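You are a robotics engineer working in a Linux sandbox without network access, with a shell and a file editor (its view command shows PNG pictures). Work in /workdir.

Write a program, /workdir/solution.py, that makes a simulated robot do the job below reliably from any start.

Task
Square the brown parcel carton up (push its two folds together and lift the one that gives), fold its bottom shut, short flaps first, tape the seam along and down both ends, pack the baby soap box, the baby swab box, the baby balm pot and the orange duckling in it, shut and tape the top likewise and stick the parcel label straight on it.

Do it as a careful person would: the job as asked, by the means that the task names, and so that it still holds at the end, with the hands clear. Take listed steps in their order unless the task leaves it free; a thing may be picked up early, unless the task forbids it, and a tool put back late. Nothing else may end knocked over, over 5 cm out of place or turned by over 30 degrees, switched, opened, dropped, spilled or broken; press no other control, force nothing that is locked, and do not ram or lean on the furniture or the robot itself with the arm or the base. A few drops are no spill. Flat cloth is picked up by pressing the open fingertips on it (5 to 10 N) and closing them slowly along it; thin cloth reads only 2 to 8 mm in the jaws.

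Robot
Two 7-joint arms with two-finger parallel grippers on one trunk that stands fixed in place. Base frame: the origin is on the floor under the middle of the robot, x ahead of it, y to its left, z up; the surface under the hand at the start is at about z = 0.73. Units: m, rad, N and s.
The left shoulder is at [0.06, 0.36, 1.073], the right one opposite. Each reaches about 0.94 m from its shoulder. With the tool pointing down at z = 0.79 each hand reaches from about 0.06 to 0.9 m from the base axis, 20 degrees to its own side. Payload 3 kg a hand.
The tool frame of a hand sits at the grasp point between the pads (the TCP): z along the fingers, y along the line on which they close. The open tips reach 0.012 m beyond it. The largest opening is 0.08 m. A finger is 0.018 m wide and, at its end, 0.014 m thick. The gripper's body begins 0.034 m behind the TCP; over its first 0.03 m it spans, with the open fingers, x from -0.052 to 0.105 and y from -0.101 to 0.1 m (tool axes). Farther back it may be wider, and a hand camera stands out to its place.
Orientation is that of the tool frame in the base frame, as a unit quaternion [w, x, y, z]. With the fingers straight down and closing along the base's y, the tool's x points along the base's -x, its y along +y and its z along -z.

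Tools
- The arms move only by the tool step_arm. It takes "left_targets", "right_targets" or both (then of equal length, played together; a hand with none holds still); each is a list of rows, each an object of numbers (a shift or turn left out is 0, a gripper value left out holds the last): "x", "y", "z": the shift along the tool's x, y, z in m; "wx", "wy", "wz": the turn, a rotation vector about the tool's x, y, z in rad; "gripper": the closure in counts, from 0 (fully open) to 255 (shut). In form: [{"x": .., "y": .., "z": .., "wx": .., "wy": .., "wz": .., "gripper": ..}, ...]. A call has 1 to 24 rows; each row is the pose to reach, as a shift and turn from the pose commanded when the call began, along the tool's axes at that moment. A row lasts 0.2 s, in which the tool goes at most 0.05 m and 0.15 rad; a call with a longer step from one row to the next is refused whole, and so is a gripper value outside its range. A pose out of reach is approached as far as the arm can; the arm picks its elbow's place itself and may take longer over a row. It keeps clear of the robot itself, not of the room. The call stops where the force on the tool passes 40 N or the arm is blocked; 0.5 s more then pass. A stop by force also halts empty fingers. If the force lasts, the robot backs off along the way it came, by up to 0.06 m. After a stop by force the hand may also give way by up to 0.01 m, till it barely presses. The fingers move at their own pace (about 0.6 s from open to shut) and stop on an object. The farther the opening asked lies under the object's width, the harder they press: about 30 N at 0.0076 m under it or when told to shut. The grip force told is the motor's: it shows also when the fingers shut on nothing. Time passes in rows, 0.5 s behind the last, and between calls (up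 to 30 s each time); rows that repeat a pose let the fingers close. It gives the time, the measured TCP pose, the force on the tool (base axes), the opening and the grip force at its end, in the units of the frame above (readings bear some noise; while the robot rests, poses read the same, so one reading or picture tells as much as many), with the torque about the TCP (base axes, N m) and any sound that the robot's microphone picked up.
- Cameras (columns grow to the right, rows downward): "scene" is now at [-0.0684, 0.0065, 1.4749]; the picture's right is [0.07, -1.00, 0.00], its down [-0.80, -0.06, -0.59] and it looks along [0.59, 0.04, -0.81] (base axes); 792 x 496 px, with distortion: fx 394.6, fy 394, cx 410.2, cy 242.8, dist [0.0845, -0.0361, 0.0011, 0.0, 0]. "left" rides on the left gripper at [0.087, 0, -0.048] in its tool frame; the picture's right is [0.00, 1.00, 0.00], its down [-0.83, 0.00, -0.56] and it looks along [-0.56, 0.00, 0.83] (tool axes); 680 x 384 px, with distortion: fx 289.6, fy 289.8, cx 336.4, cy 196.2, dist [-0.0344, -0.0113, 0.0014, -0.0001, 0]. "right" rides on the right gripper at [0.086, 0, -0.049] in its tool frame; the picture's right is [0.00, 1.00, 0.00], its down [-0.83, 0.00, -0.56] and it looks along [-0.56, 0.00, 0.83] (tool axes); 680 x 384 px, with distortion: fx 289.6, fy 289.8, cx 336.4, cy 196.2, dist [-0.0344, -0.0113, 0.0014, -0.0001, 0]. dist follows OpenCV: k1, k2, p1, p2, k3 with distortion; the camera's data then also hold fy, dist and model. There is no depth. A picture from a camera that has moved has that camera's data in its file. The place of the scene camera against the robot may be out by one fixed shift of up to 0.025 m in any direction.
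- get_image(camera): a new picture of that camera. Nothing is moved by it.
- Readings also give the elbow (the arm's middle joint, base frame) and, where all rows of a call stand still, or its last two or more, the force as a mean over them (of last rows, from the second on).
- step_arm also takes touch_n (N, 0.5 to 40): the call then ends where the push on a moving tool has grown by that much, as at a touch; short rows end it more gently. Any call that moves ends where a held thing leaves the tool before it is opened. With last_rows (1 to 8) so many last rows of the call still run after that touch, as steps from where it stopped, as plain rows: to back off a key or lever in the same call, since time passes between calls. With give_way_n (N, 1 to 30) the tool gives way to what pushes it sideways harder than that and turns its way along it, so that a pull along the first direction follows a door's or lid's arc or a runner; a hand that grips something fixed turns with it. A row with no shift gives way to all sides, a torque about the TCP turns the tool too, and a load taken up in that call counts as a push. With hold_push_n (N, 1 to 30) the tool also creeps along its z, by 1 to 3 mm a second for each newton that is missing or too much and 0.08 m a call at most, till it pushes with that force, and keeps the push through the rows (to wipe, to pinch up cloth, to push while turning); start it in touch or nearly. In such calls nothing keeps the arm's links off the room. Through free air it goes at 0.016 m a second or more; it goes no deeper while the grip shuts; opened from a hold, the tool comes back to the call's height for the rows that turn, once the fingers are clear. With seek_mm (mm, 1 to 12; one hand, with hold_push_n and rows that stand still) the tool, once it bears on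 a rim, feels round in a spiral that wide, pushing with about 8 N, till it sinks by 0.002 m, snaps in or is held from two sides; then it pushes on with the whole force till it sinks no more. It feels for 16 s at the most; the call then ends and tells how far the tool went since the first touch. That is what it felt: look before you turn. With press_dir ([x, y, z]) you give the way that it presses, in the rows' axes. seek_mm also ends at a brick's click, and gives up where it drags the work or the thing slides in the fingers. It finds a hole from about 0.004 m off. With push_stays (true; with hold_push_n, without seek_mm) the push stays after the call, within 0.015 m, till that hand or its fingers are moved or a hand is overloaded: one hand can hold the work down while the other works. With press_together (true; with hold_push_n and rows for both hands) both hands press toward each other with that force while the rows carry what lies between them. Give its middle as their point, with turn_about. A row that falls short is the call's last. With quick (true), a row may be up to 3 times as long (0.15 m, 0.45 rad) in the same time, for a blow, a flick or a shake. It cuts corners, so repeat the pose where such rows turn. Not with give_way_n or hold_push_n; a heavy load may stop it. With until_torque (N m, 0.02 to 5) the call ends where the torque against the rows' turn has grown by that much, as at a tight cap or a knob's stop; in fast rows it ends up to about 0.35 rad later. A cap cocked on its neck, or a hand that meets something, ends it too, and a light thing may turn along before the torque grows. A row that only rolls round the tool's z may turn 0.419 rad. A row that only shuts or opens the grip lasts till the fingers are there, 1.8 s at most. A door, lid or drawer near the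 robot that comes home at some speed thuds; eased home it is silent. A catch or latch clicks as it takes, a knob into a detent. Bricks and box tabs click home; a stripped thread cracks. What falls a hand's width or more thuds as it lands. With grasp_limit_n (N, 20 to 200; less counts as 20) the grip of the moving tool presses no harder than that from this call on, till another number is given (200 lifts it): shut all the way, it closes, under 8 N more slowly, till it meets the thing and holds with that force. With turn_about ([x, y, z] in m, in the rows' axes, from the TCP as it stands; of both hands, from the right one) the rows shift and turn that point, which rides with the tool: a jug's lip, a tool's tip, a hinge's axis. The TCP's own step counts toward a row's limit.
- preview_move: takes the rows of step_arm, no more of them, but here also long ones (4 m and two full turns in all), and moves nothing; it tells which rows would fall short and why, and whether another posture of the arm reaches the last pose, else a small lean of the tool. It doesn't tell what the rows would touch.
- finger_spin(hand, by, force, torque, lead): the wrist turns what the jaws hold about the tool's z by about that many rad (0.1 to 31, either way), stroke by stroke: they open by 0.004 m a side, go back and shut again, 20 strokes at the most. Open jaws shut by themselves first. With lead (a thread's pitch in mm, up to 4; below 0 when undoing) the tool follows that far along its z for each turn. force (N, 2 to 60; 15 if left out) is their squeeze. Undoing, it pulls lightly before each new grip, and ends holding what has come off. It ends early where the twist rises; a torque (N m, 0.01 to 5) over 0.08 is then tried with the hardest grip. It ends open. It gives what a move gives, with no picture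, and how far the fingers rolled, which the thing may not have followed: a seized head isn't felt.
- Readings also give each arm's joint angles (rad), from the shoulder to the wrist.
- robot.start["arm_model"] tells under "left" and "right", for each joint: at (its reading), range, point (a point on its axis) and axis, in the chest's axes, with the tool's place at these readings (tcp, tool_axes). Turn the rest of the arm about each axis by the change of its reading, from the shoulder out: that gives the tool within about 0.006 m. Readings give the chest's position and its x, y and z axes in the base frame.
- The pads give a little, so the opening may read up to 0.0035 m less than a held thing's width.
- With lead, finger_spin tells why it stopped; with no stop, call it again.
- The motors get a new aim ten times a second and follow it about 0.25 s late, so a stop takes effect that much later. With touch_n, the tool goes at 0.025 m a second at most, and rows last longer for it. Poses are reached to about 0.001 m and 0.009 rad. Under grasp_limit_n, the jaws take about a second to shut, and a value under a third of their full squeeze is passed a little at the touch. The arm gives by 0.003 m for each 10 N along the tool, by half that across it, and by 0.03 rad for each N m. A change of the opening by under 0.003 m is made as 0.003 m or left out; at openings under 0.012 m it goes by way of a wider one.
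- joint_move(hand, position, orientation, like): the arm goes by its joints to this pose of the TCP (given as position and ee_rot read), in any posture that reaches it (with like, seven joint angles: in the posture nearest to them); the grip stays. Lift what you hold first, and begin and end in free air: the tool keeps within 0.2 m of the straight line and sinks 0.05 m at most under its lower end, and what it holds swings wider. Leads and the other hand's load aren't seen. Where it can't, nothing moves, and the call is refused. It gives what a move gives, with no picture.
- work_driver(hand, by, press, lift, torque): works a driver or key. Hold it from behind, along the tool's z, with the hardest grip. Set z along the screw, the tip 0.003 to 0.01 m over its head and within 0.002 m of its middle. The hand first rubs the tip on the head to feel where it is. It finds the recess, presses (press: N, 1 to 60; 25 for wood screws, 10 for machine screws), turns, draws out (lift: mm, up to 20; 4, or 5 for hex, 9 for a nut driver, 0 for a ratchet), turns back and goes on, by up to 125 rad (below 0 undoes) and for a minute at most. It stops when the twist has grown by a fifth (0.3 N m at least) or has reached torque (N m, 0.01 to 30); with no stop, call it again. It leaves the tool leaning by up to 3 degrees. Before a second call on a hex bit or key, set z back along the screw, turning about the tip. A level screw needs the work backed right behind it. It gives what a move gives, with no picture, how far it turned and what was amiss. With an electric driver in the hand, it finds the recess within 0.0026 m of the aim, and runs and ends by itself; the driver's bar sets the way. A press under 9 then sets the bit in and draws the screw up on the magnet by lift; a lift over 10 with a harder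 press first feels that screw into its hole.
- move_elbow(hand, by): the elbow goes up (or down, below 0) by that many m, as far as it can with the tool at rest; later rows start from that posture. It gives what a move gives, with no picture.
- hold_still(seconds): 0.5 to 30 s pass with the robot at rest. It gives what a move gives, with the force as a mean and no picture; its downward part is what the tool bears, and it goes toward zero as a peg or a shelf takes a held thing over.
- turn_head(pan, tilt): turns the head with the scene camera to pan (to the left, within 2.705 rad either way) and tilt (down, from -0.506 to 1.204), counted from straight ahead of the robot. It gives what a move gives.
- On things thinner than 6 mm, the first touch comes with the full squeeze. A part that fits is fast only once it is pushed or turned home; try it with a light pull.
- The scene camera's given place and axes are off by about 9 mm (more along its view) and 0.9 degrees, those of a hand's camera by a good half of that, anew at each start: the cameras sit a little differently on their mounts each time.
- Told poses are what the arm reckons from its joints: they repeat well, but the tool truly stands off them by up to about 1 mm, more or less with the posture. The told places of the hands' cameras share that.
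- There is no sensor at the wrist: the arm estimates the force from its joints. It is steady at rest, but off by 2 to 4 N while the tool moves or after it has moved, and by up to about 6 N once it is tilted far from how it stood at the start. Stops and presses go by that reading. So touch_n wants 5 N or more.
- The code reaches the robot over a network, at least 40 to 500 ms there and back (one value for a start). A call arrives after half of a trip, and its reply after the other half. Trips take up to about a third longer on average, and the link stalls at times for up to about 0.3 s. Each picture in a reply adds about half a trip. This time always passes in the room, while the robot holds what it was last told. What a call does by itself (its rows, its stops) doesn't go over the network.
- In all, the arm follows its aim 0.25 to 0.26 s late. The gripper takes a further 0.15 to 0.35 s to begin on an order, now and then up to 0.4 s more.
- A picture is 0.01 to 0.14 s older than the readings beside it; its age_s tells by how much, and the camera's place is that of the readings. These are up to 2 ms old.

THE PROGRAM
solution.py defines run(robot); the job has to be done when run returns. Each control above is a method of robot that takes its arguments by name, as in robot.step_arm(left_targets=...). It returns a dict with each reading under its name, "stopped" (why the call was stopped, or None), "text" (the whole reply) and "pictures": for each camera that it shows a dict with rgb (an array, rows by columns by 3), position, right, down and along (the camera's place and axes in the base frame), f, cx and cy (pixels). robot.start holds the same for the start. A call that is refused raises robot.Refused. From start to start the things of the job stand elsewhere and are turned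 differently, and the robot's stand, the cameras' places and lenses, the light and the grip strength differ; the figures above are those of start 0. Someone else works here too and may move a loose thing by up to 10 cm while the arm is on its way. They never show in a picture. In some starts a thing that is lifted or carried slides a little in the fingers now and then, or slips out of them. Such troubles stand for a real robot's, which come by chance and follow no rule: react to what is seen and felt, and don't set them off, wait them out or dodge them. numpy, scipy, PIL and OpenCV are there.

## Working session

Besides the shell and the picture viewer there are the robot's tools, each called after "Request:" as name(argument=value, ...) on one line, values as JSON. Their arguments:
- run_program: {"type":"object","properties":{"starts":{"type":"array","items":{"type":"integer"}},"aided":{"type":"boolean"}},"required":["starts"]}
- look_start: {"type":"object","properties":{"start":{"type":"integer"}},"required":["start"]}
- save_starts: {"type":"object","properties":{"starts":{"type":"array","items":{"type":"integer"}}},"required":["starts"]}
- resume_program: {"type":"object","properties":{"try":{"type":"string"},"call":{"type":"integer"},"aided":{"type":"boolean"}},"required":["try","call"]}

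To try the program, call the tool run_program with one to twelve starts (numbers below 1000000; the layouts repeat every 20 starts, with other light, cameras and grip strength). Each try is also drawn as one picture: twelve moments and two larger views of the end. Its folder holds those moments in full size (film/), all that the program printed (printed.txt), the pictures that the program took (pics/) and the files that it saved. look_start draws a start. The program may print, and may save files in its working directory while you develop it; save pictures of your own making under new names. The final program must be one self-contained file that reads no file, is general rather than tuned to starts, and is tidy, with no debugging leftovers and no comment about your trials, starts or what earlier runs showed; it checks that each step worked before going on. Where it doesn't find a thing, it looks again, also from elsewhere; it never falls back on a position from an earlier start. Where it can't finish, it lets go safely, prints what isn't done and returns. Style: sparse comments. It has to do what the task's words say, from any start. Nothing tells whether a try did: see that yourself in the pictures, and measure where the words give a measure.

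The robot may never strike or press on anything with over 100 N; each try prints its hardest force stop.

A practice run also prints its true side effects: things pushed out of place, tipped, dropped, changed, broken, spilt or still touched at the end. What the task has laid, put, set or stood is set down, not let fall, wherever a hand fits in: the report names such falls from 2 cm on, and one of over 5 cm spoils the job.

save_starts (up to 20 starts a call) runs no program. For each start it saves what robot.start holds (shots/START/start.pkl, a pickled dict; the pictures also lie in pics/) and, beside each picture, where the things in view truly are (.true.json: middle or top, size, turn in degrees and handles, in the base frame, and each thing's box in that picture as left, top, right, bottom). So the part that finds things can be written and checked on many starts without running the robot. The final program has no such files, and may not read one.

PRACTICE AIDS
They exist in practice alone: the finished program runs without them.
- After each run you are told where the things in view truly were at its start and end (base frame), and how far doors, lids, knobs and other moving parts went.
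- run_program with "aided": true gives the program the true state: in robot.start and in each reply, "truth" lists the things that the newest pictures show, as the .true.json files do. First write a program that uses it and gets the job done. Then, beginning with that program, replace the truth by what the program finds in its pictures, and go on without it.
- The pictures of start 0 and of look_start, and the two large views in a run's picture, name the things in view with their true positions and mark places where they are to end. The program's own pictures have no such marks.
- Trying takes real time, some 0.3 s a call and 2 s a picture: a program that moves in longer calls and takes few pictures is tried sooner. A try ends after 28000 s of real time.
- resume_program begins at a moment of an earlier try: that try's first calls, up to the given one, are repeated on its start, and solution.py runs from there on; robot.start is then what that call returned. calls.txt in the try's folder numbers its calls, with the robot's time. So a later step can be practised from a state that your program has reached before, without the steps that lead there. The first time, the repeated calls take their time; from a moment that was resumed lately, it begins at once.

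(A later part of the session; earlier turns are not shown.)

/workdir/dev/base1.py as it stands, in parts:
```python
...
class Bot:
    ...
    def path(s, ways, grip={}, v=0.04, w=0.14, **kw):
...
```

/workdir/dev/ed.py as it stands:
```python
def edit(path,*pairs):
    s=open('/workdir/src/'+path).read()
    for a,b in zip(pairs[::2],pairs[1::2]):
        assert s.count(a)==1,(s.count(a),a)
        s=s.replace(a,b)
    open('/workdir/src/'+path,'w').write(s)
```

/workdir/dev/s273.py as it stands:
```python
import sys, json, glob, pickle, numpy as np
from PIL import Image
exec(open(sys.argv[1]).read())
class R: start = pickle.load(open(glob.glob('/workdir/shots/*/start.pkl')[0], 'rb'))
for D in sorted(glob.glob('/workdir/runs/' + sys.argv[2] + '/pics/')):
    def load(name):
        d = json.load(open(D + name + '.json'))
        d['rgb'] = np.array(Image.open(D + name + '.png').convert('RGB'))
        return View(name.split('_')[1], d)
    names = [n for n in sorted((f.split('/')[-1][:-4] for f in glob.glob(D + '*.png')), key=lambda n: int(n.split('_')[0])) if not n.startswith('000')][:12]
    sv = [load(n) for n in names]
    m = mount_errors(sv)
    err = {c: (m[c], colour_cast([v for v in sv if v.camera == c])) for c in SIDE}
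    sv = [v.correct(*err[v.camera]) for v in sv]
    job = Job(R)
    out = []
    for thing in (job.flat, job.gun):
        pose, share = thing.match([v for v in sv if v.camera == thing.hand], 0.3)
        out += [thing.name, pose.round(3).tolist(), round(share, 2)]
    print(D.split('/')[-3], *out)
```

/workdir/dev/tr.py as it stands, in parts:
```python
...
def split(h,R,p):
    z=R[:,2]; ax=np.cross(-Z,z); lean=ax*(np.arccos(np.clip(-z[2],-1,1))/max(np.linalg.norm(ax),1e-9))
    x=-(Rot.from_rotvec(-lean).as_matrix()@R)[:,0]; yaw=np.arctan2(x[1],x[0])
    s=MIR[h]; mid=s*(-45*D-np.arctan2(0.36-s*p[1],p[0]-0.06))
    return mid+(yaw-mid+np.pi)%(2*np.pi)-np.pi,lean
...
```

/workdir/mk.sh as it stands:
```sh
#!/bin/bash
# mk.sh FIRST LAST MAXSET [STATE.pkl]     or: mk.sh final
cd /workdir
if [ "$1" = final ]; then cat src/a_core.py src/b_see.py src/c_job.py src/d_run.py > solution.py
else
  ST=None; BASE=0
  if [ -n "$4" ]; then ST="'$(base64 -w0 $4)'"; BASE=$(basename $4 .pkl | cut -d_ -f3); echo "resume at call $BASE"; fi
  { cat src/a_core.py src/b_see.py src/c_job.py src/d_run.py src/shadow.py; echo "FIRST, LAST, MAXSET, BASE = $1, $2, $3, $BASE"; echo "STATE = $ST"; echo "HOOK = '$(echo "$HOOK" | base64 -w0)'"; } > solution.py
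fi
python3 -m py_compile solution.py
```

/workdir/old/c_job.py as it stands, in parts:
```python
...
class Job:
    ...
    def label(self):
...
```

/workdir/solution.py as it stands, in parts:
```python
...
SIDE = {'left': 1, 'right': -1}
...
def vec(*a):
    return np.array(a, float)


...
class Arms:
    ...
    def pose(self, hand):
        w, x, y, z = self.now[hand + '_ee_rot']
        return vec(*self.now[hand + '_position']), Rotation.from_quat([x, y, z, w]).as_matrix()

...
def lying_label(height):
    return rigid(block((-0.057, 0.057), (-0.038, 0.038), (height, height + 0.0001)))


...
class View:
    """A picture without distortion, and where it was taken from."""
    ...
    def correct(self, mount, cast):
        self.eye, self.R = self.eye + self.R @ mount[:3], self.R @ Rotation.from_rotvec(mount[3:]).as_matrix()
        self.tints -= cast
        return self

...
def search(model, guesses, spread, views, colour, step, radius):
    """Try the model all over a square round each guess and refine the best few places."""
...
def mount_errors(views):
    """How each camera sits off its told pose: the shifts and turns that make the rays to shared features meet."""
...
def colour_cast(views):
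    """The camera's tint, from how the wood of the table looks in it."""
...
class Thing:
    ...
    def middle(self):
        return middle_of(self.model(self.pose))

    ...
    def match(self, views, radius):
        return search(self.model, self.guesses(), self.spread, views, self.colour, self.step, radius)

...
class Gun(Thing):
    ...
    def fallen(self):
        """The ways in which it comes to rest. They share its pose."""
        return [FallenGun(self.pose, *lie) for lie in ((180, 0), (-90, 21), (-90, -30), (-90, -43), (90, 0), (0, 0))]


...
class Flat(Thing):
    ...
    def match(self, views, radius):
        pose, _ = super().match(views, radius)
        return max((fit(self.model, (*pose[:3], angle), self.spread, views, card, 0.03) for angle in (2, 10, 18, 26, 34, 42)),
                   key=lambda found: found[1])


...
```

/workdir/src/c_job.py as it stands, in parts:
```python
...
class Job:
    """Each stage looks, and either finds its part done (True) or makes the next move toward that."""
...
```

```bash
cd /workdir; time python3 dev/s273.py solution.py '144_start27*'; sed -n 215,300p src/c_job.py
```

```text
144_start270 carton [0.446, -0.218, 11.815, 2.8] 0.81 tape gun [0.781, -0.581, 14.563] 0.98
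144_start271 carton [0.336, -0.357, 48.244, 2.737] 0.78 tape gun [0.599, -0.592, -2.559] 0.94
144_start272 carton [0.393, -0.196, 40.218, 3.055] 0.79 tape gun [0.62, -0.48, 16.464] 0.84
144_start273 carton [0.315, -0.289, 30.869, 2.505] 0.79 tape gun [0.543, -0.548, -13.041] 0.9
144_start274 carton [0.459, -0.03, 9.198, 3.218] 0.79 tape gun [0.682, -0.418, -1.564] 0.84
144_start275 carton [0.394, -0.171, -15.328, 1.959] 0.76 tape gun [0.686, -0.549, -15.829] 0.84
144_start276 carton [0.375, -0.177, -10.21, 1.644] 0.79 tape gun [0.657, -0.534, 3.339] 0.96
144_start277 carton [0.415, 0.039, -38.616, 1.429] 0.86 tape gun [0.723, -0.396, 3.858] 0.74
144_start278 carton [0.33, -0.126, -18.224, 2.388] 0.79 tape gun [0.588, -0.48, -6.885] 0.83
144_start279 carton [0.39, -0.112, 0.188, 2.157] 0.83 tape gun [0.601, -0.465, -6.381] 0.89
                   for pose in hands)

    def pull_clear(self, gun):
        """It stands on an edge too near the robot: slide it past the carton by its handle."""
        tail, way = gun.point(-0.26), (self.tape_spot + vec(0.03, -0.33, 0) - gun.hub()) * (1, 1, 0)
        grasp = tail, down(gun.yaw + easier_half('right', tail, gun.yaw))
        self.travel({'right': shifted(grasp, 0.06 * Z)}, grip=50)
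        if self.move({'right': grasp}, speed=0.025, touch_n=10) or self.arms.grip('right', SHUT) < 0.025:
            raise Setback('the gun is not in the hand')
        self.move({'right': [shifted(grasp, way * (0.15, 0.6, 0)), shifted(grasp, way)]}, speed=0.04)
        gun.pose[:2] += way[:2]
        self.arms.grip('right', 50)
        self.arms.rise(['right'], CLEAR)

    def tip_over(self, gun):
        """It stands on an edge: carry it aside by its roll and tip it over onto its plate."""
        half, side = easier_half('right', gun.hub(), gun.yaw), sin(gun.roll)

        def hand(up=0.0, angle=0.0):
            R, lean = rot(Z, gun.yaw) @ rot(X, -side * angle), rot(Y, -gun.pitch)
            foot = gun.hub() + rot(Z, gun.yaw) @ vec(0, 0.028 * side, -0.104)
            return foot + R @ (vec(0, -0.028 * side, 0.052) + (0.038 + up) * lean @ Z), R @ lean @ down(half)

        self.travel({'right': shifted(hand(), 0.06 * Z)}, grip=OPEN)
        if self.move({'right': hand()}, speed=0.025, touch_n=10) or abs(self.arms.grip('right', SHUT) - 0.057) > 0.011:
            raise Setback('the gun is not in the hand')
        gun.pose[2] = -25
        gun.pose[:2] += (self.gun_park + vec(-0.08, 0.11 - 0.07 * side, 0) - gun.hub())[:2]
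        self.arms.carry('right', shifted(hand(), 0.02 * Z), 1.1, speed=0.15)
        self.move({'right': [shifted(hand(0, angle), 0.002 * Z) for angle in range(0, 46, 9)]}, speed=0.04, spin=20)
        self.arms.grip('right', OPEN)
        self.move({'right': hand(0.09, 45)}, speed=0.03)
        self.arms.rise(['right'], CLEAR)

    def drag(self, gun):
        """Press the fingertips on it and slide it into the open, the wrist kept far out to clear the carton."""
        hub = gun.hub()
        past = vec(max(self.tape_spot[0] + 0.21, min(hub[0], self.edge + 0.4)), self.tape_spot[1] - 0.18, hub[2])
        end = hub + (self.gun_park + vec(-0.17, 0.08, 0) - gun.middle()) * (1, 1, 0)
        points = [*(np.linspace(hub, past, 6) if hub[1] > past[1] else [hub]), end]

        def press(point, turn):
            poses = [by_tips(point, rot(Z, azimuth('right', point)) @ rot(Y, -lean) @ down(turn)) for lean in range(-10, 41, 5)]
            return next((pose for pose in poses if posture('right', shifted(pose, 0.05 * Z))[1] < 0.695), poses[-1])

        way = max(([press(point, turn) for point in points] for turn in (0, 75, -75, 180)),
                  key=lambda way: min(clearance(np.vstack([hand_shape(pose, 0) for pose in way]), self.standing()), 0.025))
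        self.travel({'right': shifted(way[0], 0.05 * Z)}, grip=SHUT)
        if not self.move({'right': shifted(way[0], -0.012 * Z)}, speed=0.02, touch_n=7):
            raise Setback('the fingers missed the gun')
        lower = self.arms.aim['right'][0] - way[0][0] - 0.003 * Z
        self.move({'right': [shifted(pose, lower) for pose in way]}, speed=0.05)
        gun.pose[:2] += (end - hub)[:2]
        self.arms.rise(['right'], CLEAR)

    def upend(self, gun):
        """Lift it by the tail, so that it swings down in a light grip, and lay it out the other way round."""
        tail, length = gun.point(-0.27), 0.27
        half = easier_half('right', tail, gun.yaw)

        def hand(roller, yaw, angle, turn, lean=0.0):
            R = rot(Z, yaw)
            return roller - length * R @ rot(Y, angle) @ X, R @ rot(Y, -lean) @ down(turn)

        roller = tail + length * rot(Z, gun.yaw) @ X
        self.travel({'right': shifted(hand(roller, gun.yaw, 0, half), 0.06 * Z)}, grip=70)
        self.move({'right': hand(roller, gun.yaw, 0, half)}, speed=0.05)
        if abs(self.arms.grip('right', SHUT, limit=20) - 0.022) > 0.004:
            raise Setback('the gun is not in the hand')
        self.move({'right': [hand(roller, gun.yaw, angle, half) for angle in range(10, 91, 10)]}, speed=0.06)
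        gun.pose[:] = *self.gun_park[:2], -35
        roller = gun.point(0)
        self.arms.carry('right', shifted(hand(roller, gun.yaw, 70, 180 - half, 42), 0.04 * Z), tail[2] + 0.3, speed=0.1)
        self.move({'right': [hand(roller, gun.yaw, angle, 180 - half, 0.6 * angle) for angle in range(70, -1, -10)]}, speed=0.06)
        self.arms.grip('right', 70)
        self.arms.rise(['right'], CLEAR)

    # Squaring up

    def square(self):
        self.carton = self.find(self.carton, self.inverted if self.carton is self.flat else self.flat)
        if self.carton is self.inverted:
            if abs(self.inverted.pose[3] - 90) > 12:
                raise Setback('its corners are not square')
            return True
        fold = vec(max(0.28, self.edge + 0.015), self.spot[1], 0)
real	0m57.639s
user	1m15.366s
sys	0m0.733s
```

```bash
cd /workdir; sed -n 788,803p src/c_job.py
```

```text
        self.move({'left': shifted(pose, 0.04 * Z)}, speed=0.05)

    # The label

    def stick(self):
        box = self.find(self.upright)
        u, n = box.toward(X)[0], box.toward(Y)[1]
        middle = box.rim + 0.002 * Z + 0.03 * n
        pose, share = search(lying_label(box.height + 0.002), (*middle[:2], box.yaw), self.label.spread, box.views, white,
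                             0.01, 0.07, ())
        if share > FOUND:
            if abs(pose[2] - box.yaw) > 10:
                raise Setback('the label lies askew')
            return True
        if self.bring(box, -15, vec(self.flip_spot[0], max(self.spot[1], self.gun_home[1] + 0.25), 0), 0.004):
            self.lay_label(middle, u)
```

```bash
cd /workdir; python3 - <<'E'
import sys
sys.path.insert(0,'dev')
from ed import edit
edit('c_job.py',
'''search(lying_label(box.height + 0.002), (*middle[:2], box.yaw), self.label.spread, box.views, white,
                             0.01, 0.07, ())''',
'''search(lying_label(box.height + 0.002), [vec(*middle[:2], box.yaw)], self.label.spread, box.views, white,
                             0.01, 0.07)''')
E
./mk.sh final; grep -n "search(" solution.py; python3 -m pyflakes solution.py 2>&1 | head; 
cat > dev/t145.py <<'E'
import sys, json, glob, pickle, numpy as np, time
from PIL import Image
exec(open('solution.py').read())
class R: start = pickle.load(open(glob.glob('/workdir/shots/*/start.pkl')[0], 'rb'))
D='/workdir/runs/144_start279/pics/'
def load(name):
    d = json.load(open(D + name + '.json'))
    d['rgb'] = np.array(Image.open(D + name + '.png').convert('RGB'))
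    return View(name.split('_')[1], d)
alln=[n for n in sorted((f.split('/')[-1][:-4] for f in glob.glob(D + '*.png')), key=lambda n: int(n.split('_')[0])) if not n.startswith('000')]
sv = [load(n) for n in alln[:12]]
m = mount_errors(sv)
err = {c: (m[c], colour_cast([v for v in sv if v.camera == c])) for c in SIDE}
get=lambda n: load(n).correct(*err[n.split('_')[1]])
job = Job(R)
g=job.gun; g.pose[:]=0.62,-0.45,20
v=[get(alln[12])]
for f in g.fallen():
    p,s=f.match(v,0.12); print(type(f).__name__,f.roll,f.pitch,p.round(3),round(s,2), f.pose is g.pose)
print(alln[-10:])
for n in alln[-8:]:
    p,s=search(lying_label(0.1155), [vec(0.48,-0.15,-15)], job.label.spread, [get(n)], white, 0.01, 0.07); print(n,p.round(3),round(s,2))
E
python3 dev/t145.py; cp solution.py old/final_145.py; rm -rf src_145; cp -r src src_145
```

```text
513:def search(model, guesses, spread, views, colour, step, radius):
629:        return search(self.model, self.guesses(), self.spread, views, self.colour, self.step, radius)
1627:        pose, share = search(lying_label(box.height + 0.002), [vec(*middle[:2], box.yaw)], self.label.spread, box.views, white,
python3.13: No module named pyflakes
FallenGun 180 0 [ 0.601 -0.466 -6.534] 0.51 True
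FallenGun -90 21 [ 0.602 -0.457 -5.311] 0.38 True
FallenGun -90 -30 [ 0.631 -0.469 -9.326] 0.34 True
FallenGun -90 -43 [ 0.691 -0.295 31.469] 0.26 True
FallenGun 90 0 [ 0.606 -0.451 -2.596] 0.36 True
FallenGun 0 0 [ 0.601 -0.466 -6.647] 0.99 True
['757_right', '767_right', '770_right', '772_right', '774_right', '777_right', '791_right', '794_right', '797_right', '799_right']
770_right [  0.473  -0.128 -15.454] 0.74
772_right [  0.472  -0.128 -15.562] 1.0
774_right [  0.472  -0.128 -15.686] 0.85
777_right [  0.41  -0.22 -15.  ] 0.0
791_right [  0.472  -0.127 -15.462] 1.0
794_right [  0.473  -0.127 -15.706] 0.88
797_right [  0.472  -0.128 -15.561] 1.0
799_right [  0.472  -0.128 -15.719] 0.82
```

Request:
run_program(starts=[273,280,281,282,283,284,285,286,287,288,289])

```text
start 273: the program ran to its end; ended at 1401 s after 675 calls; force stops 0; side effects: none; picture: runs/145_start273/film.png
truly, at the start (base frame, m): brown parcel carton middle [0.405, -0.237, 0.732], turned 31.0 degrees; baby soap box middle [0.452, 0.323, 0.754], turned -102.0 degrees; brown parcel carton inside top [0.431, -0.28, 0.808], turned 31.0 degrees; baby swab box middle [0.354, 0.225, 0.759], turned -92.0 degrees; baby balm pot middle [0.364, 0.331, 0.758], turned 174.0 degrees; orange duckling middle [0.441, 0.216, 0.761], turned 104.0 degrees; parcel label middle [0.588, 0.157, 0.805], turned -108.0 degrees; label feeder middle [0.613, 0.149, 0.767], turned -108.0 degrees; brown parcel carton back bottom flap middle [0.582, -0.242, 0.741], turned to 0.0 degrees (shut 90.0, open 0.0); brown parcel carton right bottom flap middle [0.606, -0.223, 0.734], turned to -0.0 degrees (shut 90.0, open 0.0); brown parcel carton back wall middle [0.534, -0.161, 0.741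], turned to 178.0 degrees (shut 90.0, open 0.0); brown parcel carton right wall middle [0.56, -0.145, 0.734], turned to 2.0 degrees (shut 90.0, open 0.0); brown parcel carton front bottom flap middle [0.453, -0.318, 0.732], turned to 0.0 degrees (shut 90.0, open 0.0); brown parcel carton left bottom flap middle [0.425, -0.33, 0.738], turned to 0.0 degrees (shut 90.0, open 0.0); brown parcel carton back top flap middle [0.486, -0.08, 0.741], turned to 0.0 degrees (shut 90.0, open 0.0); brown parcel carton left wall middle [0.38, -0.253, 0.738], turned to 2.0 degrees (shut 90.0, open 0.0)
truly, at the end (base frame, m): brown parcel carton middle [0.441, -0.23, 0.787], turned 165.0 degrees; parcel label middle [0.47, -0.129, 0.845], turned -105.0 degrees; blue tape gun middle [0.42, -0.469, 0.759], turned -13.0 degrees; gift board middle [0.404, 0.272, 0.734], turned 174.0 degrees
truly, parts that move: brown parcel carton back bottom flap turns from 90 (shut) to 0 (open) degrees: 0 at the start, -17.3 to 90.3 on the way, 90 at the end; brown parcel carton right bottom flap turns from 90 (shut) to 0 (open) degrees: -0 at the start, -0.1 to 114 on the way, 89.7 at the end; brown parcel carton back wall turns from 90 (shut) to 0 (open) degrees: 178 at the start, 45 to 178 on the way, 90.6 at the end; brown parcel carton right wall turns from 90 (shut) to 0 (open) degrees: 2 at the start, 2 to 89.5 on the way, 89.4 at the end; brown parcel carton front bottom flap turns from 90 (shut) to 0 (open) degrees: 0 at the start, -0.1 to 90.3 on the way, 90 at the end; brown parcel carton left bottom flap turns from 90 (shut) to 0 (open) degrees: 0 at the start, 0 to 113 on the way, 89.7 at the end; brown parcel carton back top flap turns from 90 (shut) to 0 (open) degrees: 0 at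 the start, -79.7 to 90.3 on the way, 90.2 at the end; brown parcel carton left wall turns from 90 (shut) to 0 (open) degrees: 2 at the start, 2 to 135 on the way, 89.4 at the end
While trying to pack the orange duckling: the orange duckling has been moved
The parcel is packed, taped and labelled.

start 280: the program ran to its end; ended at 1600 s after 689 calls; force stops 0; side effects: none; picture: runs/145_start280/film.png
truly, at the start (base frame, m): brown parcel carton middle [0.424, -0.065, 0.732], turned -23.0 degrees; baby soap box middle [0.461, 0.292, 0.754], turned -127.0 degrees; brown parcel carton inside top [0.405, -0.111, 0.808], turned -23.0 degrees; baby swab box middle [0.33, 0.246, 0.759], turned -117.0 degrees; baby balm pot middle [0.385, 0.338, 0.758], turned 149.0 degrees; orange duckling middle [0.405, 0.201, 0.761], turned 79.0 degrees; parcel label middle [0.627, 0.282, 0.805], turned -103.0 degrees; gift board middle [0.395, 0.267, 0.734], turned 149.0 degrees; brown parcel carton back bottom flap middle [0.525, -0.21, 0.741], turned to 0.0 degrees (shut 90.0, open 0.0); brown parcel carton back wall middle [0.562, -0.124, 0.741], turned to 178.0 degrees (shut 90.0, open 0.0); brown parcel carton front bottom flap middle [0.387, -0.151, 0.732], turned to 0.0 degrees (shut 90.0, open 0.0); brown parcel carton left bottom flap middle [0.361, -0.136, 0.738], turned to 0.0 degrees (shut 90.0, open 0.0); brown parcel carton back top flap middle [0.599, -0.038, 0.741], turned to 0.0 degrees (shut 90.0, open 0.0); brown parcel carton left wall middle [0.396, -0.053, 0.738], turned to 2.0 degrees (shut 90.0, open 0.0); label feeder middle [0.652, 0.277, 0.767], turned -103.0 degrees; blue tape gun middle [0.422, -0.377, 0.759], turned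 1.0 degrees
truly, at the end (base frame, m): brown parcel carton middle [0.442, -0.23, 0.787], turned 165.0 degrees; parcel label middle [0.472, -0.129, 0.845], turned -105.0 degrees; blue tape gun middle [0.422, -0.377, 0.759], turned 0.0 degrees
truly, parts that move: brown parcel carton back bottom flap turns from 90 (shut) to 0 (open) degrees: 0 at the start, -24.3 to 90.3 on the way, 90 at the end; brown parcel carton back wall turns from 90 (shut) to 0 (open) degrees: 178 at the start, 45 to 178 on the way, 90.2 at the end; brown parcel carton front bottom flap turns from 90 (shut) to 0 (open) degrees: 0 at the start, -0.5 to 90.3 on the way, 90 at the end; brown parcel carton left bottom flap turns from 90 (shut) to 0 (open) degrees: 0 at the start, 0 to 114.2 on the way, 89.7 at the end; brown parcel carton back top flap turns from 90 (shut) to 0 (open) degrees: 0 at the start, -79.1 to 90.3 on the way, 89.9 at the end; brown parcel carton left wall turns from 90 (shut) to 0 (open) degrees: 2 at the start, 2 to 135 on the way, 89.8 at the end; brown parcel carton front top flap turns from 90 (shut) to 0 (open) degrees: 0 at the start, -79.4 to 90.3 on the way, 89.8 at the end; brown parcel carton left top flap turns from 90 (shut) to 0 (open) degrees: 0 at the start, -80.1 to 111.6 on the way, 89.7 at the end
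The parcel is packed, taped and labelled.

start 281: the program ran to its end; ended at 1613 s after 755 calls; force stops 0; side effects: none; picture: runs/145_start281/film.png
truly, at the start (base frame, m): brown parcel carton middle [0.42, -0.332, 0.732], turned -24.0 degrees; baby soap box middle [0.4, 0.111, 0.754], turned -51.0 degrees; brown parcel carton inside top [0.4, -0.378, 0.808], turned -24.0 degrees; baby swab box middle [0.413, -0.027, 0.759], turned -41.0 degrees; baby balm pot middle [0.337, 0.049, 0.758], turned -135.0 degrees; orange duckling middle [0.475, 0.035, 0.761], turned 155.0 degrees; parcel label middle [0.617, 0.084, 0.805], turned -96.0 degrees; brown parcel carton back bottom flap middle [0.52, -0.479, 0.741], turned to 0.0 degrees (shut 90.0, open 0.0); brown parcel carton back wall middle [0.558, -0.393, 0.741], turned to 178.0 degrees (shut 90.0, open 0.0); label feeder middle [0.642, 0.081, 0.767], turned -96.0 degrees; blue tape gun middle [0.422, -0.579, 0.759], turned -1.0 degrees; brown parcel carton front bottom flap middle [0.382, -0.418, 0.732], turned to 0.0 degrees (shut 90.0, open 0.0); brown parcel carton left bottom flap middle [0.357, -0.402, 0.738], turned to 0.0 degrees (shut 90.0, open 0.0); brown parcel carton left wall middle [0.393, -0.32, 0.738], turned to 2.0 degrees (shut 90.0, open 0.0); brown parcel carton back top flap middle [0.595, -0.307, 0.741], turned to 0.0 degrees (shut 90.0, open 0.0); brown parcel carton right top flap middle [0.621, -0.323, 0.734], turned to -0.0 degrees (shut 90.0, open 0.0)
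truly, at the end (base frame, m): brown parcel carton middle [0.453, -0.317, 0.787], turned 165.0 degrees; parcel label middle [0.478, -0.215, 0.845], turned -106.0 degrees; blue tape gun middle [0.423, -0.58, 0.759], turned -1.0 degrees; brown parcel carton front top flap middle [0.463, -0.28, 0.843], turned to 90.1 degrees (shut 90.0, open 0.0)
truly, parts that move: brown parcel carton back bottom flap turns from 90 (shut) to 0 (open) degrees: 0 at the start, -25.1 to 90.3 on the way, 90 at the end; brown parcel carton back wall turns from 90 (shut) to 0 (open) degrees: 178 at the start, 45 to 178 on the way, 91.2 at the end; brown parcel carton front bottom flap turns from 90 (shut) to 0 (open) degrees: 0 at the start, -0.2 to 90.3 on the way, 90 at the end; brown parcel carton left bottom flap turns from 90 (shut) to 0 (open) degrees: 0 at the start, 0 to 112.6 on the way, 89.7 at the end; brown parcel carton left wall turns from 90 (shut) to 0 (open) degrees: 2 at the start, 2 to 135 on the way, 88.8 at the end; brown parcel carton back top flap turns from 90 (shut) to 0 (open) degrees: 0 at the start, -79.5 to 90.3 on the way, 90.1 at the end; brown parcel carton right top flap turns from 90 (shut) to 0 (open) degrees: -0 at the start, -80.5 to 113.5 on the way, 89.8 at the end; brown parcel carton front top flap turns from 90 (shut) to 0 (open) degrees: 0 at the start, -79 to 90.3 on the way, 90.1 at the end
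The parcel is packed, taped and labelled.

start 282: the program ran to its end; ended at 1674 s after 749 calls; force stops 0; side effects: none; picture: runs/145_start282/film.png
truly, at the start (base frame, m): brown parcel carton middle [0.546, -0.271, 0.732], turned 28.0 degrees; baby soap box middle [0.502, 0.198, 0.754], turned 25.0 degrees; brown parcel carton inside top [0.57, -0.315, 0.808], turned 28.0 degrees; baby swab box middle [0.639, 0.177, 0.759], turned 35.0 degrees; baby balm pot middle [0.547, 0.122, 0.758], turned -59.0 degrees; orange duckling middle [0.594, 0.253, 0.761], turned -129.0 degrees; parcel label middle [0.81, 0.045, 0.805], turned -84.0 degrees; brown parcel carton left bottom flap middle [0.562, -0.365, 0.738], turned to 0.0 degrees (shut 90.0, open 0.0); brown parcel carton left wall middle [0.52, -0.285, 0.738], turned to 2.0 degrees (shut 90.0, open 0.0); brown parcel carton front bottom flap middle [0.591, -0.354, 0.732], turned to 0.0 degrees (shut 90.0, open 0.0); gift board middle [0.571, 0.189, 0.734], turned -59.0 degrees; brown parcel carton left top flap middle [0.477, -0.206, 0.738], turned to 0.0 degrees (shut 90.0, open 0.0); brown parcel carton front top flap middle [0.502, -0.189, 0.732], turned to 0.0 degrees (shut 90.0, open 0.0); brown parcel carton back bottom flap middle [0.723, -0.283, 0.741], turned to 0.0 degrees (shut 90.0, open 0.0); brown parcel carton back wall middle [0.678, -0.2, 0.741], turned to 178.0 degrees (shut 90.0, open 0.0); blue tape gun middle [0.586, -0.584, 0.759], turned -1.0 degrees
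truly, at the end (base frame, m): brown parcel carton middle [0.464, -0.231, 0.787], turned 165.0 degrees; parcel label middle [0.489, -0.128, 0.845], turned -105.0 degrees; blue tape gun middle [0.586, -0.583, 0.759], turned -1.0 degrees
truly, parts that move: brown parcel carton left bottom flap turns from 90 (shut) to 0 (open) degrees: 0 at the start, 0 to 112 on the way, 89.7 at the end; brown parcel carton left wall turns from 90 (shut) to 0 (open) degrees: 2 at the start, 2 to 135 on the way, 89.6 at the end; brown parcel carton front bottom flap turns from 90 (shut) to 0 (open) degrees: 0 at the start, -0.8 to 90.3 on the way, 90 at the end; brown parcel carton left top flap turns from 90 (shut) to 0 (open) degrees: 0 at the start, -80.7 to 111 on the way, 89.9 at the end; brown parcel carton front top flap turns from 90 (shut) to 0 (open) degrees: 0 at the start, -79.1 to 90.3 on the way, 90.1 at the end; brown parcel carton back bottom flap turns from 90 (shut) to 0 (open) degrees: 0 at the start, -24.2 to 90.3 on the way, 90 at the end; brown parcel carton back wall turns from 90 (shut) to 0 (open) degrees: 178 at the start, 45 to 178 on the way, 90.4 at the end; brown parcel carton back top flap turns from 90 (shut) to 0 (open) degrees: 0 at the start, -79.7 to 90.3 on the way, 90.2 at the end
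While trying to pack the orange duckling: the orange duckling has been moved
While trying to put the tape gun back: stopped in row 7 (right hand): the held thing left the tool; the commanded pose is now the measured one
The parcel is packed, taped and labelled.

start 283: the program ran to its end; ended at 1564 s after 655 calls; force stops 0; side effects: none; picture: runs/145_start283/film.png
truly, at the start (base frame, m): brown parcel carton middle [0.449, -0.152, 0.732], turned 6.0 degrees; baby soap box middle [0.328, 0.263, 0.754], turned 49.0 degrees; brown parcel carton inside top [0.454, -0.201, 0.808], turned 6.0 degrees; baby swab box middle [0.462, 0.3, 0.759], turned 59.0 degrees; baby balm pot middle [0.4, 0.213, 0.758], turned -35.0 degrees; orange duckling middle [0.39, 0.351, 0.761], turned -105.0 degrees; parcel label middle [0.613, 0.196, 0.805], turned -104.0 degrees; gift board middle [0.395, 0.284, 0.734], turned -35.0 degrees; label feeder middle [0.639, 0.189, 0.767], turned -104.0 degrees; brown parcel carton back wall middle [0.599, -0.137, 0.741], turned to 178.0 degrees (shut 90.0, open 0.0); brown parcel carton back bottom flap middle [0.608, -0.23, 0.741], turned to 0.0 degrees (shut 90.0, open 0.0); brown parcel carton left wall middle [0.419, -0.155, 0.738], turned to 2.0 degrees (shut 90.0, open 0.0); brown parcel carton front bottom flap middle [0.458, -0.245, 0.732], turned to 0.0 degrees (shut 90.0, open 0.0); brown parcel carton left bottom flap middle [0.428, -0.244, 0.738], turned to 0.0 degrees (shut 90.0, open 0.0); brown parcel carton back top flap middle [0.589, -0.044, 0.741], turned to 0.0 degrees (shut 90.0, open 0.0); brown parcel carton left top flap middle [0.411, -0.065, 0.738], turned to 0.0 degrees (shut 90.0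, open 0.0)
truly, at the end (base frame, m): brown parcel carton middle [0.443, -0.23, 0.787], turned 165.0 degrees; parcel label middle [0.475, -0.13, 0.845], turned -105.0 degrees; blue tape gun middle [0.417, -0.46, 0.759], turned -7.0 degrees; gift board middle [0.395, 0.284, 0.734], turned -35.0 degrees
truly, parts that move: brown parcel carton back wall turns from 90 (shut) to 0 (open) degrees: 178 at the start, 45 to 178 on the way, 90.7 at the end; brown parcel carton back bottom flap turns from 90 (shut) to 0 (open) degrees: 0 at the start, -24.3 to 90.3 on the way, 90 at the end; brown parcel carton left wall turns from 90 (shut) to 0 (open) degrees: 2 at the start, 2 to 135 on the way, 89.3 at the end; brown parcel carton front bottom flap turns from 90 (shut) to 0 (open) degrees: 0 at the start, -0.1 to 90.3 on the way, 90 at the end; brown parcel carton left bottom flap turns from 90 (shut) to 0 (open) degrees: 0 at the start, 0 to 112.5 on the way, 89.7 at the end; brown parcel carton back top flap turns from 90 (shut) to 0 (open) degrees: 0 at the start, -79.8 to 90.3 on the way, 90.2 at the end; brown parcel carton left top flap turns from 90 (shut) to 0 (open) degrees: 0 at the start, -80 to 110.5 on the way, 89.9 at the end; brown parcel carton front top flap turns from 90 (shut) to 0 (open) degrees: 0 at the start, -79 to 90.3 on the way, 90.2 at the end
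The parcel is packed, taped and labelled.

start 284: the program ran to its end; ended at 1510 s after 668 calls; force stops 0; side effects: none; picture: runs/145_start284/film.png
truly, at the start (base frame, m): brown parcel carton middle [0.494, -0.246, 0.732], turned 9.0 degrees; baby soap box middle [0.547, 0.275, 0.754], turned -97.0 degrees; brown parcel carton inside top [0.502, -0.295, 0.808], turned 9.0 degrees; baby swab box middle [0.457, 0.17, 0.759], turned -87.0 degrees; baby balm pot middle [0.459, 0.277, 0.758], turned 179.0 degrees; orange duckling middle [0.545, 0.168, 0.761], turned 109.0 degrees; parcel label middle [0.697, 0.198, 0.805], turned -92.0 degrees; brown parcel carton left bottom flap middle [0.479, -0.34, 0.738], turned to 0.0 degrees (shut 90.0, open 0.0); brown parcel carton left wall middle [0.465, -0.251, 0.738], turned to 2.0 degrees (shut 90.0, open 0.0); brown parcel carton front bottom flap middle [0.509, -0.339, 0.732], turned to 0.0 degrees (shut 90.0, open 0.0); brown parcel carton left top flap middle [0.45, -0.163, 0.738], turned to 0.0 degrees (shut 90.0, open 0.0); brown parcel carton front top flap middle [0.479, -0.154, 0.732], turned to 0.0 degrees (shut 90.0, open 0.0); brown parcel carton back wall middle [0.642, -0.222, 0.741], turned to 178.0 degrees (shut 90.0, open 0.0); brown parcel carton back bottom flap middle [0.657, -0.315, 0.741], turned to 0.0 degrees (shut 90.0, open 0.0); blue tape gun middle [0.539, -0.478, 0.759], turned 0.0 degrees; label feeder middle [0.723, 0.197, 0.767], turned -92.0 degrees
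truly, at the end (base frame, m): brown parcel carton middle [0.442, -0.23, 0.787], turned 165.0 degrees; parcel label middle [0.469, -0.128, 0.845], turned -106.0 degrees; blue tape gun middle [0.54, -0.478, 0.759], turned 1.0 degrees
truly, parts that move: brown parcel carton left bottom flap turns from 90 (shut) to 0 (open) degrees: 0 at the start, 0 to 112.4 on the way, 89.7 at the end; brown parcel carton left wall turns from 90 (shut) to 0 (open) degrees: 2 at the start, 2 to 135 on the way, 89.3 at the end; brown parcel carton front bottom flap turns from 90 (shut) to 0 (open) degrees: 0 at the start, -0.3 to 90.3 on the way, 90 at the end; brown parcel carton left top flap turns from 90 (shut) to 0 (open) degrees: 0 at the start, -80.1 to 110.3 on the way, 89.9 at the end; brown parcel carton front top flap turns from 90 (shut) to 0 (open) degrees: 0 at the start, -79.5 to 90.3 on the way, 90.1 at the end; brown parcel carton back wall turns from 90 (shut) to 0 (open) degrees: 178 at the start, 45 to 178 on the way, 90.7 at the end; brown parcel carton back bottom flap turns from 90 (shut) to 0 (open) degrees: 0 at the start, -14.2 to 90.3 on the way, 90 at the end; brown parcel carton back top flap turns from 90 (shut) to 0 (open) degrees: 0 at the start, -79.7 to 90.3 on the way, 90.2 at the end
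The parcel is packed, taped and labelled.

start 285: the program ran to its end; ended at 1695 s after 779 calls; force stops 0; side effects: none; picture: runs/145_start285/film.png
truly, at the start (base frame, m): brown parcel carton middle [0.363, -0.131, 0.732], turned 0.0 degrees; baby soap box middle [0.385, 0.268, 0.754], turned -38.0 degrees; brown parcel carton inside top [0.363, -0.18, 0.808], turned 0.0 degrees; baby swab box middle [0.43, 0.137, 0.759], turned -28.0 degrees; baby balm pot middle [0.339, 0.194, 0.758], turned -122.0 degrees; orange duckling middle [0.476, 0.212, 0.761], turned 168.0 degrees; parcel label middle [0.613, 0.176, 0.805], turned -76.0 degrees; label feeder middle [0.638, 0.182, 0.767], turned -76.0 degrees; gift board middle [0.409, 0.203, 0.734], turned -122.0 degrees; brown parcel carton back bottom flap middle [0.513, -0.225, 0.741], turned to 0.0 degrees (shut 90.0, open 0.0); brown parcel carton back wall middle [0.513, -0.131, 0.741], turned to 178.0 degrees (shut 90.0, open 0.0); blue tape gun middle [0.435, -0.472, 0.759], turned -11.0 degrees; brown parcel carton back top flap middle [0.513, -0.037, 0.741], turned to 0.0 degrees (shut 90.0, open 0.0); brown parcel carton right top flap middle [0.544, -0.041, 0.734], turned to -0.0 degrees (shut 90.0, open 0.0); parcel leaflet middle [0.872, -0.144, 0.863], turned -83.0 degrees; brown parcel carton front bottom flap middle [0.363, -0.224, 0.732], turned to 0.0 degrees (shut 90.0, open 0.0)
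truly, at the end (base frame, m): brown parcel carton middle [0.441, -0.229, 0.787], turned 165.0 degrees; parcel label middle [0.468, -0.127, 0.846], turned -105.0 degrees; blue tape gun middle [0.435, -0.474, 0.759], turned -11.0 degrees
truly, parts that move: brown parcel carton back bottom flap turns from 90 (shut) to 0 (open) degrees: 0 at the start, -12.1 to 90.3 on the way, 90 at the end; brown parcel carton back wall turns from 90 (shut) to 0 (open) degrees: 178 at the start, 45 to 178 on the way, 90.2 at the end; brown parcel carton back top flap turns from 90 (shut) to 0 (open) degrees: 0 at the start, -80.1 to 90.3 on the way, 90.2 at the end; brown parcel carton right top flap turns from 90 (shut) to 0 (open) degrees: -0 at the start, -81.1 to 112.6 on the way, 89.9 at the end; brown parcel carton front bottom flap turns from 90 (shut) to 0 (open) degrees: 0 at the start, -1.2 to 90.3 on the way, 90 at the end; brown parcel carton left bottom flap turns from 90 (shut) to 0 (open) degrees: 0 at the start, 0 to 113.5 on the way, 89.7 at the end; brown parcel carton left wall turns from 90 (shut) to 0 (open) degrees: 2 at the start, 2 to 135 on the way, 89.8 at the end; brown parcel carton front top flap turns from 90 (shut) to 0 (open) degrees: 0 at the start, -79.9 to 90.3 on the way, 90.2 at the end
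While trying to tape the bottom: stopped (right hand): the held thing left the tool; the commanded pose is now the measured one
While trying to tape the bottom: stopped in row 7 (right hand): the held thing left the tool; the commanded pose is now the measured one
The parcel is packed, taped and labelled.

start 286: the program ran to its end; ended at 1583 s after 653 calls; force stops 0; side effects: none; picture: runs/145_start286/film.png
truly, at the start (base frame, m): brown parcel carton middle [0.532, -0.016, 0.732], turned -10.0 degrees; baby soap box middle [0.502, 0.373, 0.754], turned -58.0 degrees; brown parcel carton inside top [0.523, -0.065, 0.808], turned -10.0 degrees; baby swab box middle [0.499, 0.235, 0.759], turned -48.0 degrees; baby balm pot middle [0.433, 0.319, 0.758], turned -142.0 degrees; orange duckling middle [0.568, 0.289, 0.761], turned 148.0 degrees; parcel label middle [0.717, 0.199, 0.805], turned -74.0 degrees; brown parcel carton back bottom flap middle [0.662, -0.135, 0.741], turned to 0.0 degrees (shut 90.0, open 0.0); gift board middle [0.503, 0.303, 0.734], turned -142.0 degrees; brown parcel carton front bottom flap middle [0.515, -0.108, 0.732], turned to 0.0 degrees (shut 90.0, open 0.0); brown parcel carton left bottom flap middle [0.486, -0.099, 0.738], turned to 0.0 degrees (shut 90.0, open 0.0); brown parcel carton back wall middle [0.679, -0.043, 0.741], turned to 178.0 degrees (shut 90.0, open 0.0); brown parcel carton left wall middle [0.502, -0.01, 0.738], turned to 2.0 degrees (shut 90.0, open 0.0); brown parcel carton back top flap middle [0.696, 0.049, 0.741], turned to 0.0 degrees (shut 90.0, open 0.0); brown parcel carton front top flap middle [0.549, 0.076, 0.732], turned to 0.0 degrees (shut 90.0, open 0.0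); label feeder middle [0.742, 0.207, 0.767], turned -74.0 degrees
truly, at the end (base frame, m): brown parcel carton middle [0.443, -0.23, 0.787], turned 165.0 degrees; parcel label middle [0.474, -0.129, 0.845], turned -106.0 degrees; gift board middle [0.503, 0.303, 0.734], turned -142.0 degrees; blue tape gun middle [0.57, -0.416, 0.759], turned -22.0 degrees
truly, parts that move: brown parcel carton back bottom flap turns from 90 (shut) to 0 (open) degrees: 0 at the start, -25.4 to 90.3 on the way, 90 at the end; brown parcel carton front bottom flap turns from 90 (shut) to 0 (open) degrees: 0 at the start, 0 to 90.3 on the way, 90 at the end; brown parcel carton left bottom flap turns from 90 (shut) to 0 (open) degrees: 0 at the start, 0 to 111.6 on the way, 89.7 at the end; brown parcel carton back wall turns from 90 (shut) to 0 (open) degrees: 178 at the start, 45 to 178 on the way, 90.3 at the end; brown parcel carton left wall turns from 90 (shut) to 0 (open) degrees: 2 at the start, 2 to 135 on the way, 89.6 at the end; brown parcel carton back top flap turns from 90 (shut) to 0 (open) degrees: 0 at the start, -79.7 to 90.3 on the way, 90.2 at the end; brown parcel carton front top flap turns from 90 (shut) to 0 (open) degrees: 0 at the start, -79 to 90.3 on the way, 90.1 at the end; brown parcel carton left top flap turns from 90 (shut) to 0 (open) degrees: 0 at the start, -80.2 to 110.9 on the way, 89.9 at the end
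The parcel is packed, taped and labelled.

start 287: the program ran to its end; ended at 1431 s after 668 calls; force stops 0; side effects: none; picture: runs/145_start287/film.png
truly, at the start (base frame, m): brown parcel carton middle [0.432, -0.179, 0.732], turned 21.0 degrees; baby soap box middle [0.371, 0.173, 0.754], turned 33.0 degrees; brown parcel carton inside top [0.45, -0.225, 0.808], turned 21.0 degrees; baby swab box middle [0.509, 0.172, 0.759], turned 43.0 degrees; baby balm pot middle [0.426, 0.105, 0.758], turned -51.0 degrees; orange duckling middle [0.454, 0.24, 0.761], turned -121.0 degrees; parcel label middle [0.726, 0.147, 0.805], turned -113.0 degrees; brown parcel carton left bottom flap middle [0.436, -0.274, 0.738], turned to 0.0 degrees (shut 90.0, open 0.0); brown parcel carton front bottom flap middle [0.466, -0.267, 0.732], turned to 0.0 degrees (shut 90.0, open 0.0); brown parcel carton left wall middle [0.404, -0.19, 0.738], turned to 2.0 degrees (shut 90.0, open 0.0); blue tape gun middle [0.497, -0.474, 0.759], turned 18.0 degrees; brown parcel carton back bottom flap middle [0.606, -0.213, 0.741], turned to 0.0 degrees (shut 90.0, open 0.0); brown parcel carton left top flap middle [0.372, -0.106, 0.738], turned to 0.0 degrees (shut 90.0, open 0.0); brown parcel carton back wall middle [0.572, -0.125, 0.741], turned to 178.0 degrees (shut 90.0, open 0.0); brown parcel carton front top flap middle [0.399, -0.091, 0.732], turned to 0.0 degrees (shut 90.0, open 0.0); label feeder middle [0.75, 0.136, 0.767], turned -113.0 degrees
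truly, at the end (base frame, m): brown parcel carton middle [0.448, -0.231, 0.787], turned 165.0 degrees; parcel label middle [0.475, -0.129, 0.845], turned -105.0 degrees; blue tape gun middle [0.497, -0.475, 0.759], turned 18.0 degrees
truly, parts that move: brown parcel carton left bottom flap turns from 90 (shut) to 0 (open) degrees: 0 at the start, 0 to 112 on the way, 89.7 at the end; brown parcel carton front bottom flap turns from 90 (shut) to 0 (open) degrees: 0 at the start, -0.3 to 90.3 on the way, 90 at the end; brown parcel carton left wall turns from 90 (shut) to 0 (open) degrees: 2 at the start, 2 to 135 on the way, 89.6 at the end; brown parcel carton back bottom flap turns from 90 (shut) to 0 (open) degrees: 0 at the start, -15.9 to 90.3 on the way, 90 at the end; brown parcel carton left top flap turns from 90 (shut) to 0 (open) degrees: 0 at the start, -80.4 to 110.3 on the way, 89.9 at the end; brown parcel carton back wall turns from 90 (shut) to 0 (open) degrees: 178 at the start, 45 to 178 on the way, 90.4 at the end; brown parcel carton front top flap turns from 90 (shut) to 0 (open) degrees: 0 at the start, -79 to 90.3 on the way, 90.2 at the end; brown parcel carton back top flap turns from 90 (shut) to 0 (open) degrees: 0 at the start, -80.2 to 90.3 on the way, 90.2 at the end
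While trying to stick the label on: the carton has been moved
The parcel is packed, taped and labelled.

start 288: the program ran to its end; ended at 1584 s after 699 calls; force stops 1, the hardest at 40 N; side effects: none; picture: runs/145_start288/film.png
truly, at the start (base frame, m): brown parcel carton middle [0.467, -0.281, 0.732], turned -15.0 degrees; baby soap box middle [0.479, 0.072, 0.754], turned 152.0 degrees; brown parcel carton inside top [0.454, -0.329, 0.808], turned -15.0 degrees; baby swab box middle [0.413, 0.193, 0.759], turned 162.0 degrees; baby balm pot middle [0.512, 0.153, 0.758], turned 68.0 degrees; orange duckling middle [0.38, 0.112, 0.761], turned -2.0 degrees; parcel label middle [0.717, 0.096, 0.805], turned -85.0 degrees; brown parcel carton left wall middle [0.438, -0.273, 0.738], turned to 2.0 degrees (shut 90.0, open 0.0); gift board middle [0.444, 0.132, 0.734], turned 68.0 degrees; brown parcel carton left bottom flap middle [0.414, -0.36, 0.738], turned to 0.0 degrees (shut 90.0, open 0.0); brown parcel carton front bottom flap middle [0.442, -0.372, 0.732], turned to 0.0 degrees (shut 90.0, open 0.0); brown parcel carton left top flap middle [0.461, -0.186, 0.738], turned to 0.0 degrees (shut 90.0, open 0.0); brown parcel carton back wall middle [0.611, -0.321, 0.741], turned to 178.0 degrees (shut 90.0, open 0.0); brown parcel carton front top flap middle [0.491, -0.191, 0.732], turned to 0.0 degrees (shut 90.0, open 0.0); brown parcel carton back bottom flap middle [0.587, -0.411, 0.741], turned to 0.0 degrees (shut 90.0, open 0.0); brown parcel carton back top flap middle [0.636, -0.23, 0.741], turned to 0.0 degrees (shut 90.0, open 0.0)
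truly, at the end (base frame, m): brown parcel carton middle [0.444, -0.23, 0.787], turned 165.0 degrees; parcel label middle [0.467, -0.126, 0.845], turned -105.0 degrees; blue tape gun middle [0.505, -0.521, 0.759], turned -26.0 degrees
truly, parts that move: brown parcel carton left wall turns from 90 (shut) to 0 (open) degrees: 2 at the start, 2 to 135 on the way, 89.4 at the end; brown parcel carton left bottom flap turns from 90 (shut) to 0 (open) degrees: 0 at the start, 0 to 113.8 on the way, 89.7 at the end; brown parcel carton front bottom flap turns from 90 (shut) to 0 (open) degrees: 0 at the start, -0.7 to 90.3 on the way, 90 at the end; brown parcel carton left top flap turns from 90 (shut) to 0 (open) degrees: 0 at the start, -81.5 to 112.3 on the way, 89.8 at the end; brown parcel carton back wall turns from 90 (shut) to 0 (open) degrees: 178 at the start, 45 to 178 on the way, 90.6 at the end; brown parcel carton front top flap turns from 90 (shut) to 0 (open) degrees: 0 at the start, -79.7 to 90.3 on the way, 90 at the end; brown parcel carton back bottom flap turns from 90 (shut) to 0 (open) degrees: 0 at the start, -25.4 to 90.3 on the way, 90 at the end; brown parcel carton back top flap turns from 90 (shut) to 0 (open) degrees: 0 at the start, -79.6 to 90.3 on the way, 90.1 at the end
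While trying to pack the baby swab box: the baby swab box has been moved
The parcel is packed, taped and labelled.

start 289: the program ran to its end; ended at 1467 s after 694 calls; force stops 0; side effects: none; picture: runs/145_start289/film.png
truly, at the start (base frame, m): brown parcel carton middle [0.401, -0.064, 0.732], turned -32.0 degrees; baby soap box middle [0.337, 0.271, 0.754], turned 4.0 degrees; brown parcel carton inside top [0.375, -0.106, 0.808], turned -32.0 degrees; baby swab box middle [0.457, 0.201, 0.759], turned 14.0 degrees; baby balm pot middle [0.351, 0.184, 0.758], turned -80.0 degrees; orange duckling middle [0.442, 0.288, 0.761], turned -150.0 degrees; parcel label middle [0.589, 0.231, 0.805], turned -87.0 degrees; brown parcel carton back wall middle [0.529, -0.142, 0.741], turned to 178.0 degrees (shut 90.0, open 0.0); brown parcel carton back top flap middle [0.578, -0.062, 0.741], turned to 0.0 degrees (shut 90.0, open 0.0); brown parcel carton right top flap middle [0.601, -0.081, 0.734], turned to -0.0 degrees (shut 90.0, open 0.0); brown parcel carton back bottom flap middle [0.48, -0.222, 0.741], turned to 0.0 degrees (shut 90.0, open 0.0); label feeder middle [0.615, 0.233, 0.767], turned -87.0 degrees; brown parcel carton front top flap middle [0.45, 0.016, 0.732], turned to 0.0 degrees (shut 90.0, open 0.0); brown parcel carton left wall middle [0.375, -0.048, 0.738], turned to 2.0 degrees (shut 90.0, open 0.0); brown parcel carton left top flap middle [0.422, 0.028, 0.738], turned to 0.0 degrees (shut 90.0, open 0.0); brown parcel carton front bottom flap middle [0.352, -0.144, 0.732], turned to 0.0 degrees (shut 90.0, open 0.0)
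truly, at the end (base frame, m): brown parcel carton middle [0.444, -0.231, 0.787], turned 165.0 degrees; parcel label middle [0.466, -0.127, 0.845], turned -106.0 degrees; blue tape gun middle [0.446, -0.417, 0.759], turned 10.0 degrees
truly, parts that move: brown parcel carton back wall turns from 90 (shut) to 0 (open) degrees: 178 at the start, 45 to 178 on the way, 90.3 at the end; brown parcel carton back top flap turns from 90 (shut) to 0 (open) degrees: 0 at the start, -79.7 to 90.3 on the way, 89.8 at the end; brown parcel carton right top flap turns from 90 (shut) to 0 (open) degrees: -0 at the start, -80.9 to 113.2 on the way, 89.7 at the end; brown parcel carton back bottom flap turns from 90 (shut) to 0 (open) degrees: 0 at the start, -25.4 to 90.3 on the way, 90 at the end; brown parcel carton front top flap turns from 90 (shut) to 0 (open) degrees: 0 at the start, -79.1 to 90.3 on the way, 89.7 at the end; brown parcel carton left wall turns from 90 (shut) to 0 (open) degrees: 2 at the start, 2 to 135 on the way, 89.7 at the end; brown parcel carton left top flap turns from 90 (shut) to 0 (open) degrees: 0 at the start, -80.1 to 112.5 on the way, 89.7 at the end; brown parcel carton front bottom flap turns from 90 (shut) to 0 (open) degrees: 0 at the start, 0 to 90.3 on the way, 90 at the end
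The parcel is packed, taped and labelled.
```

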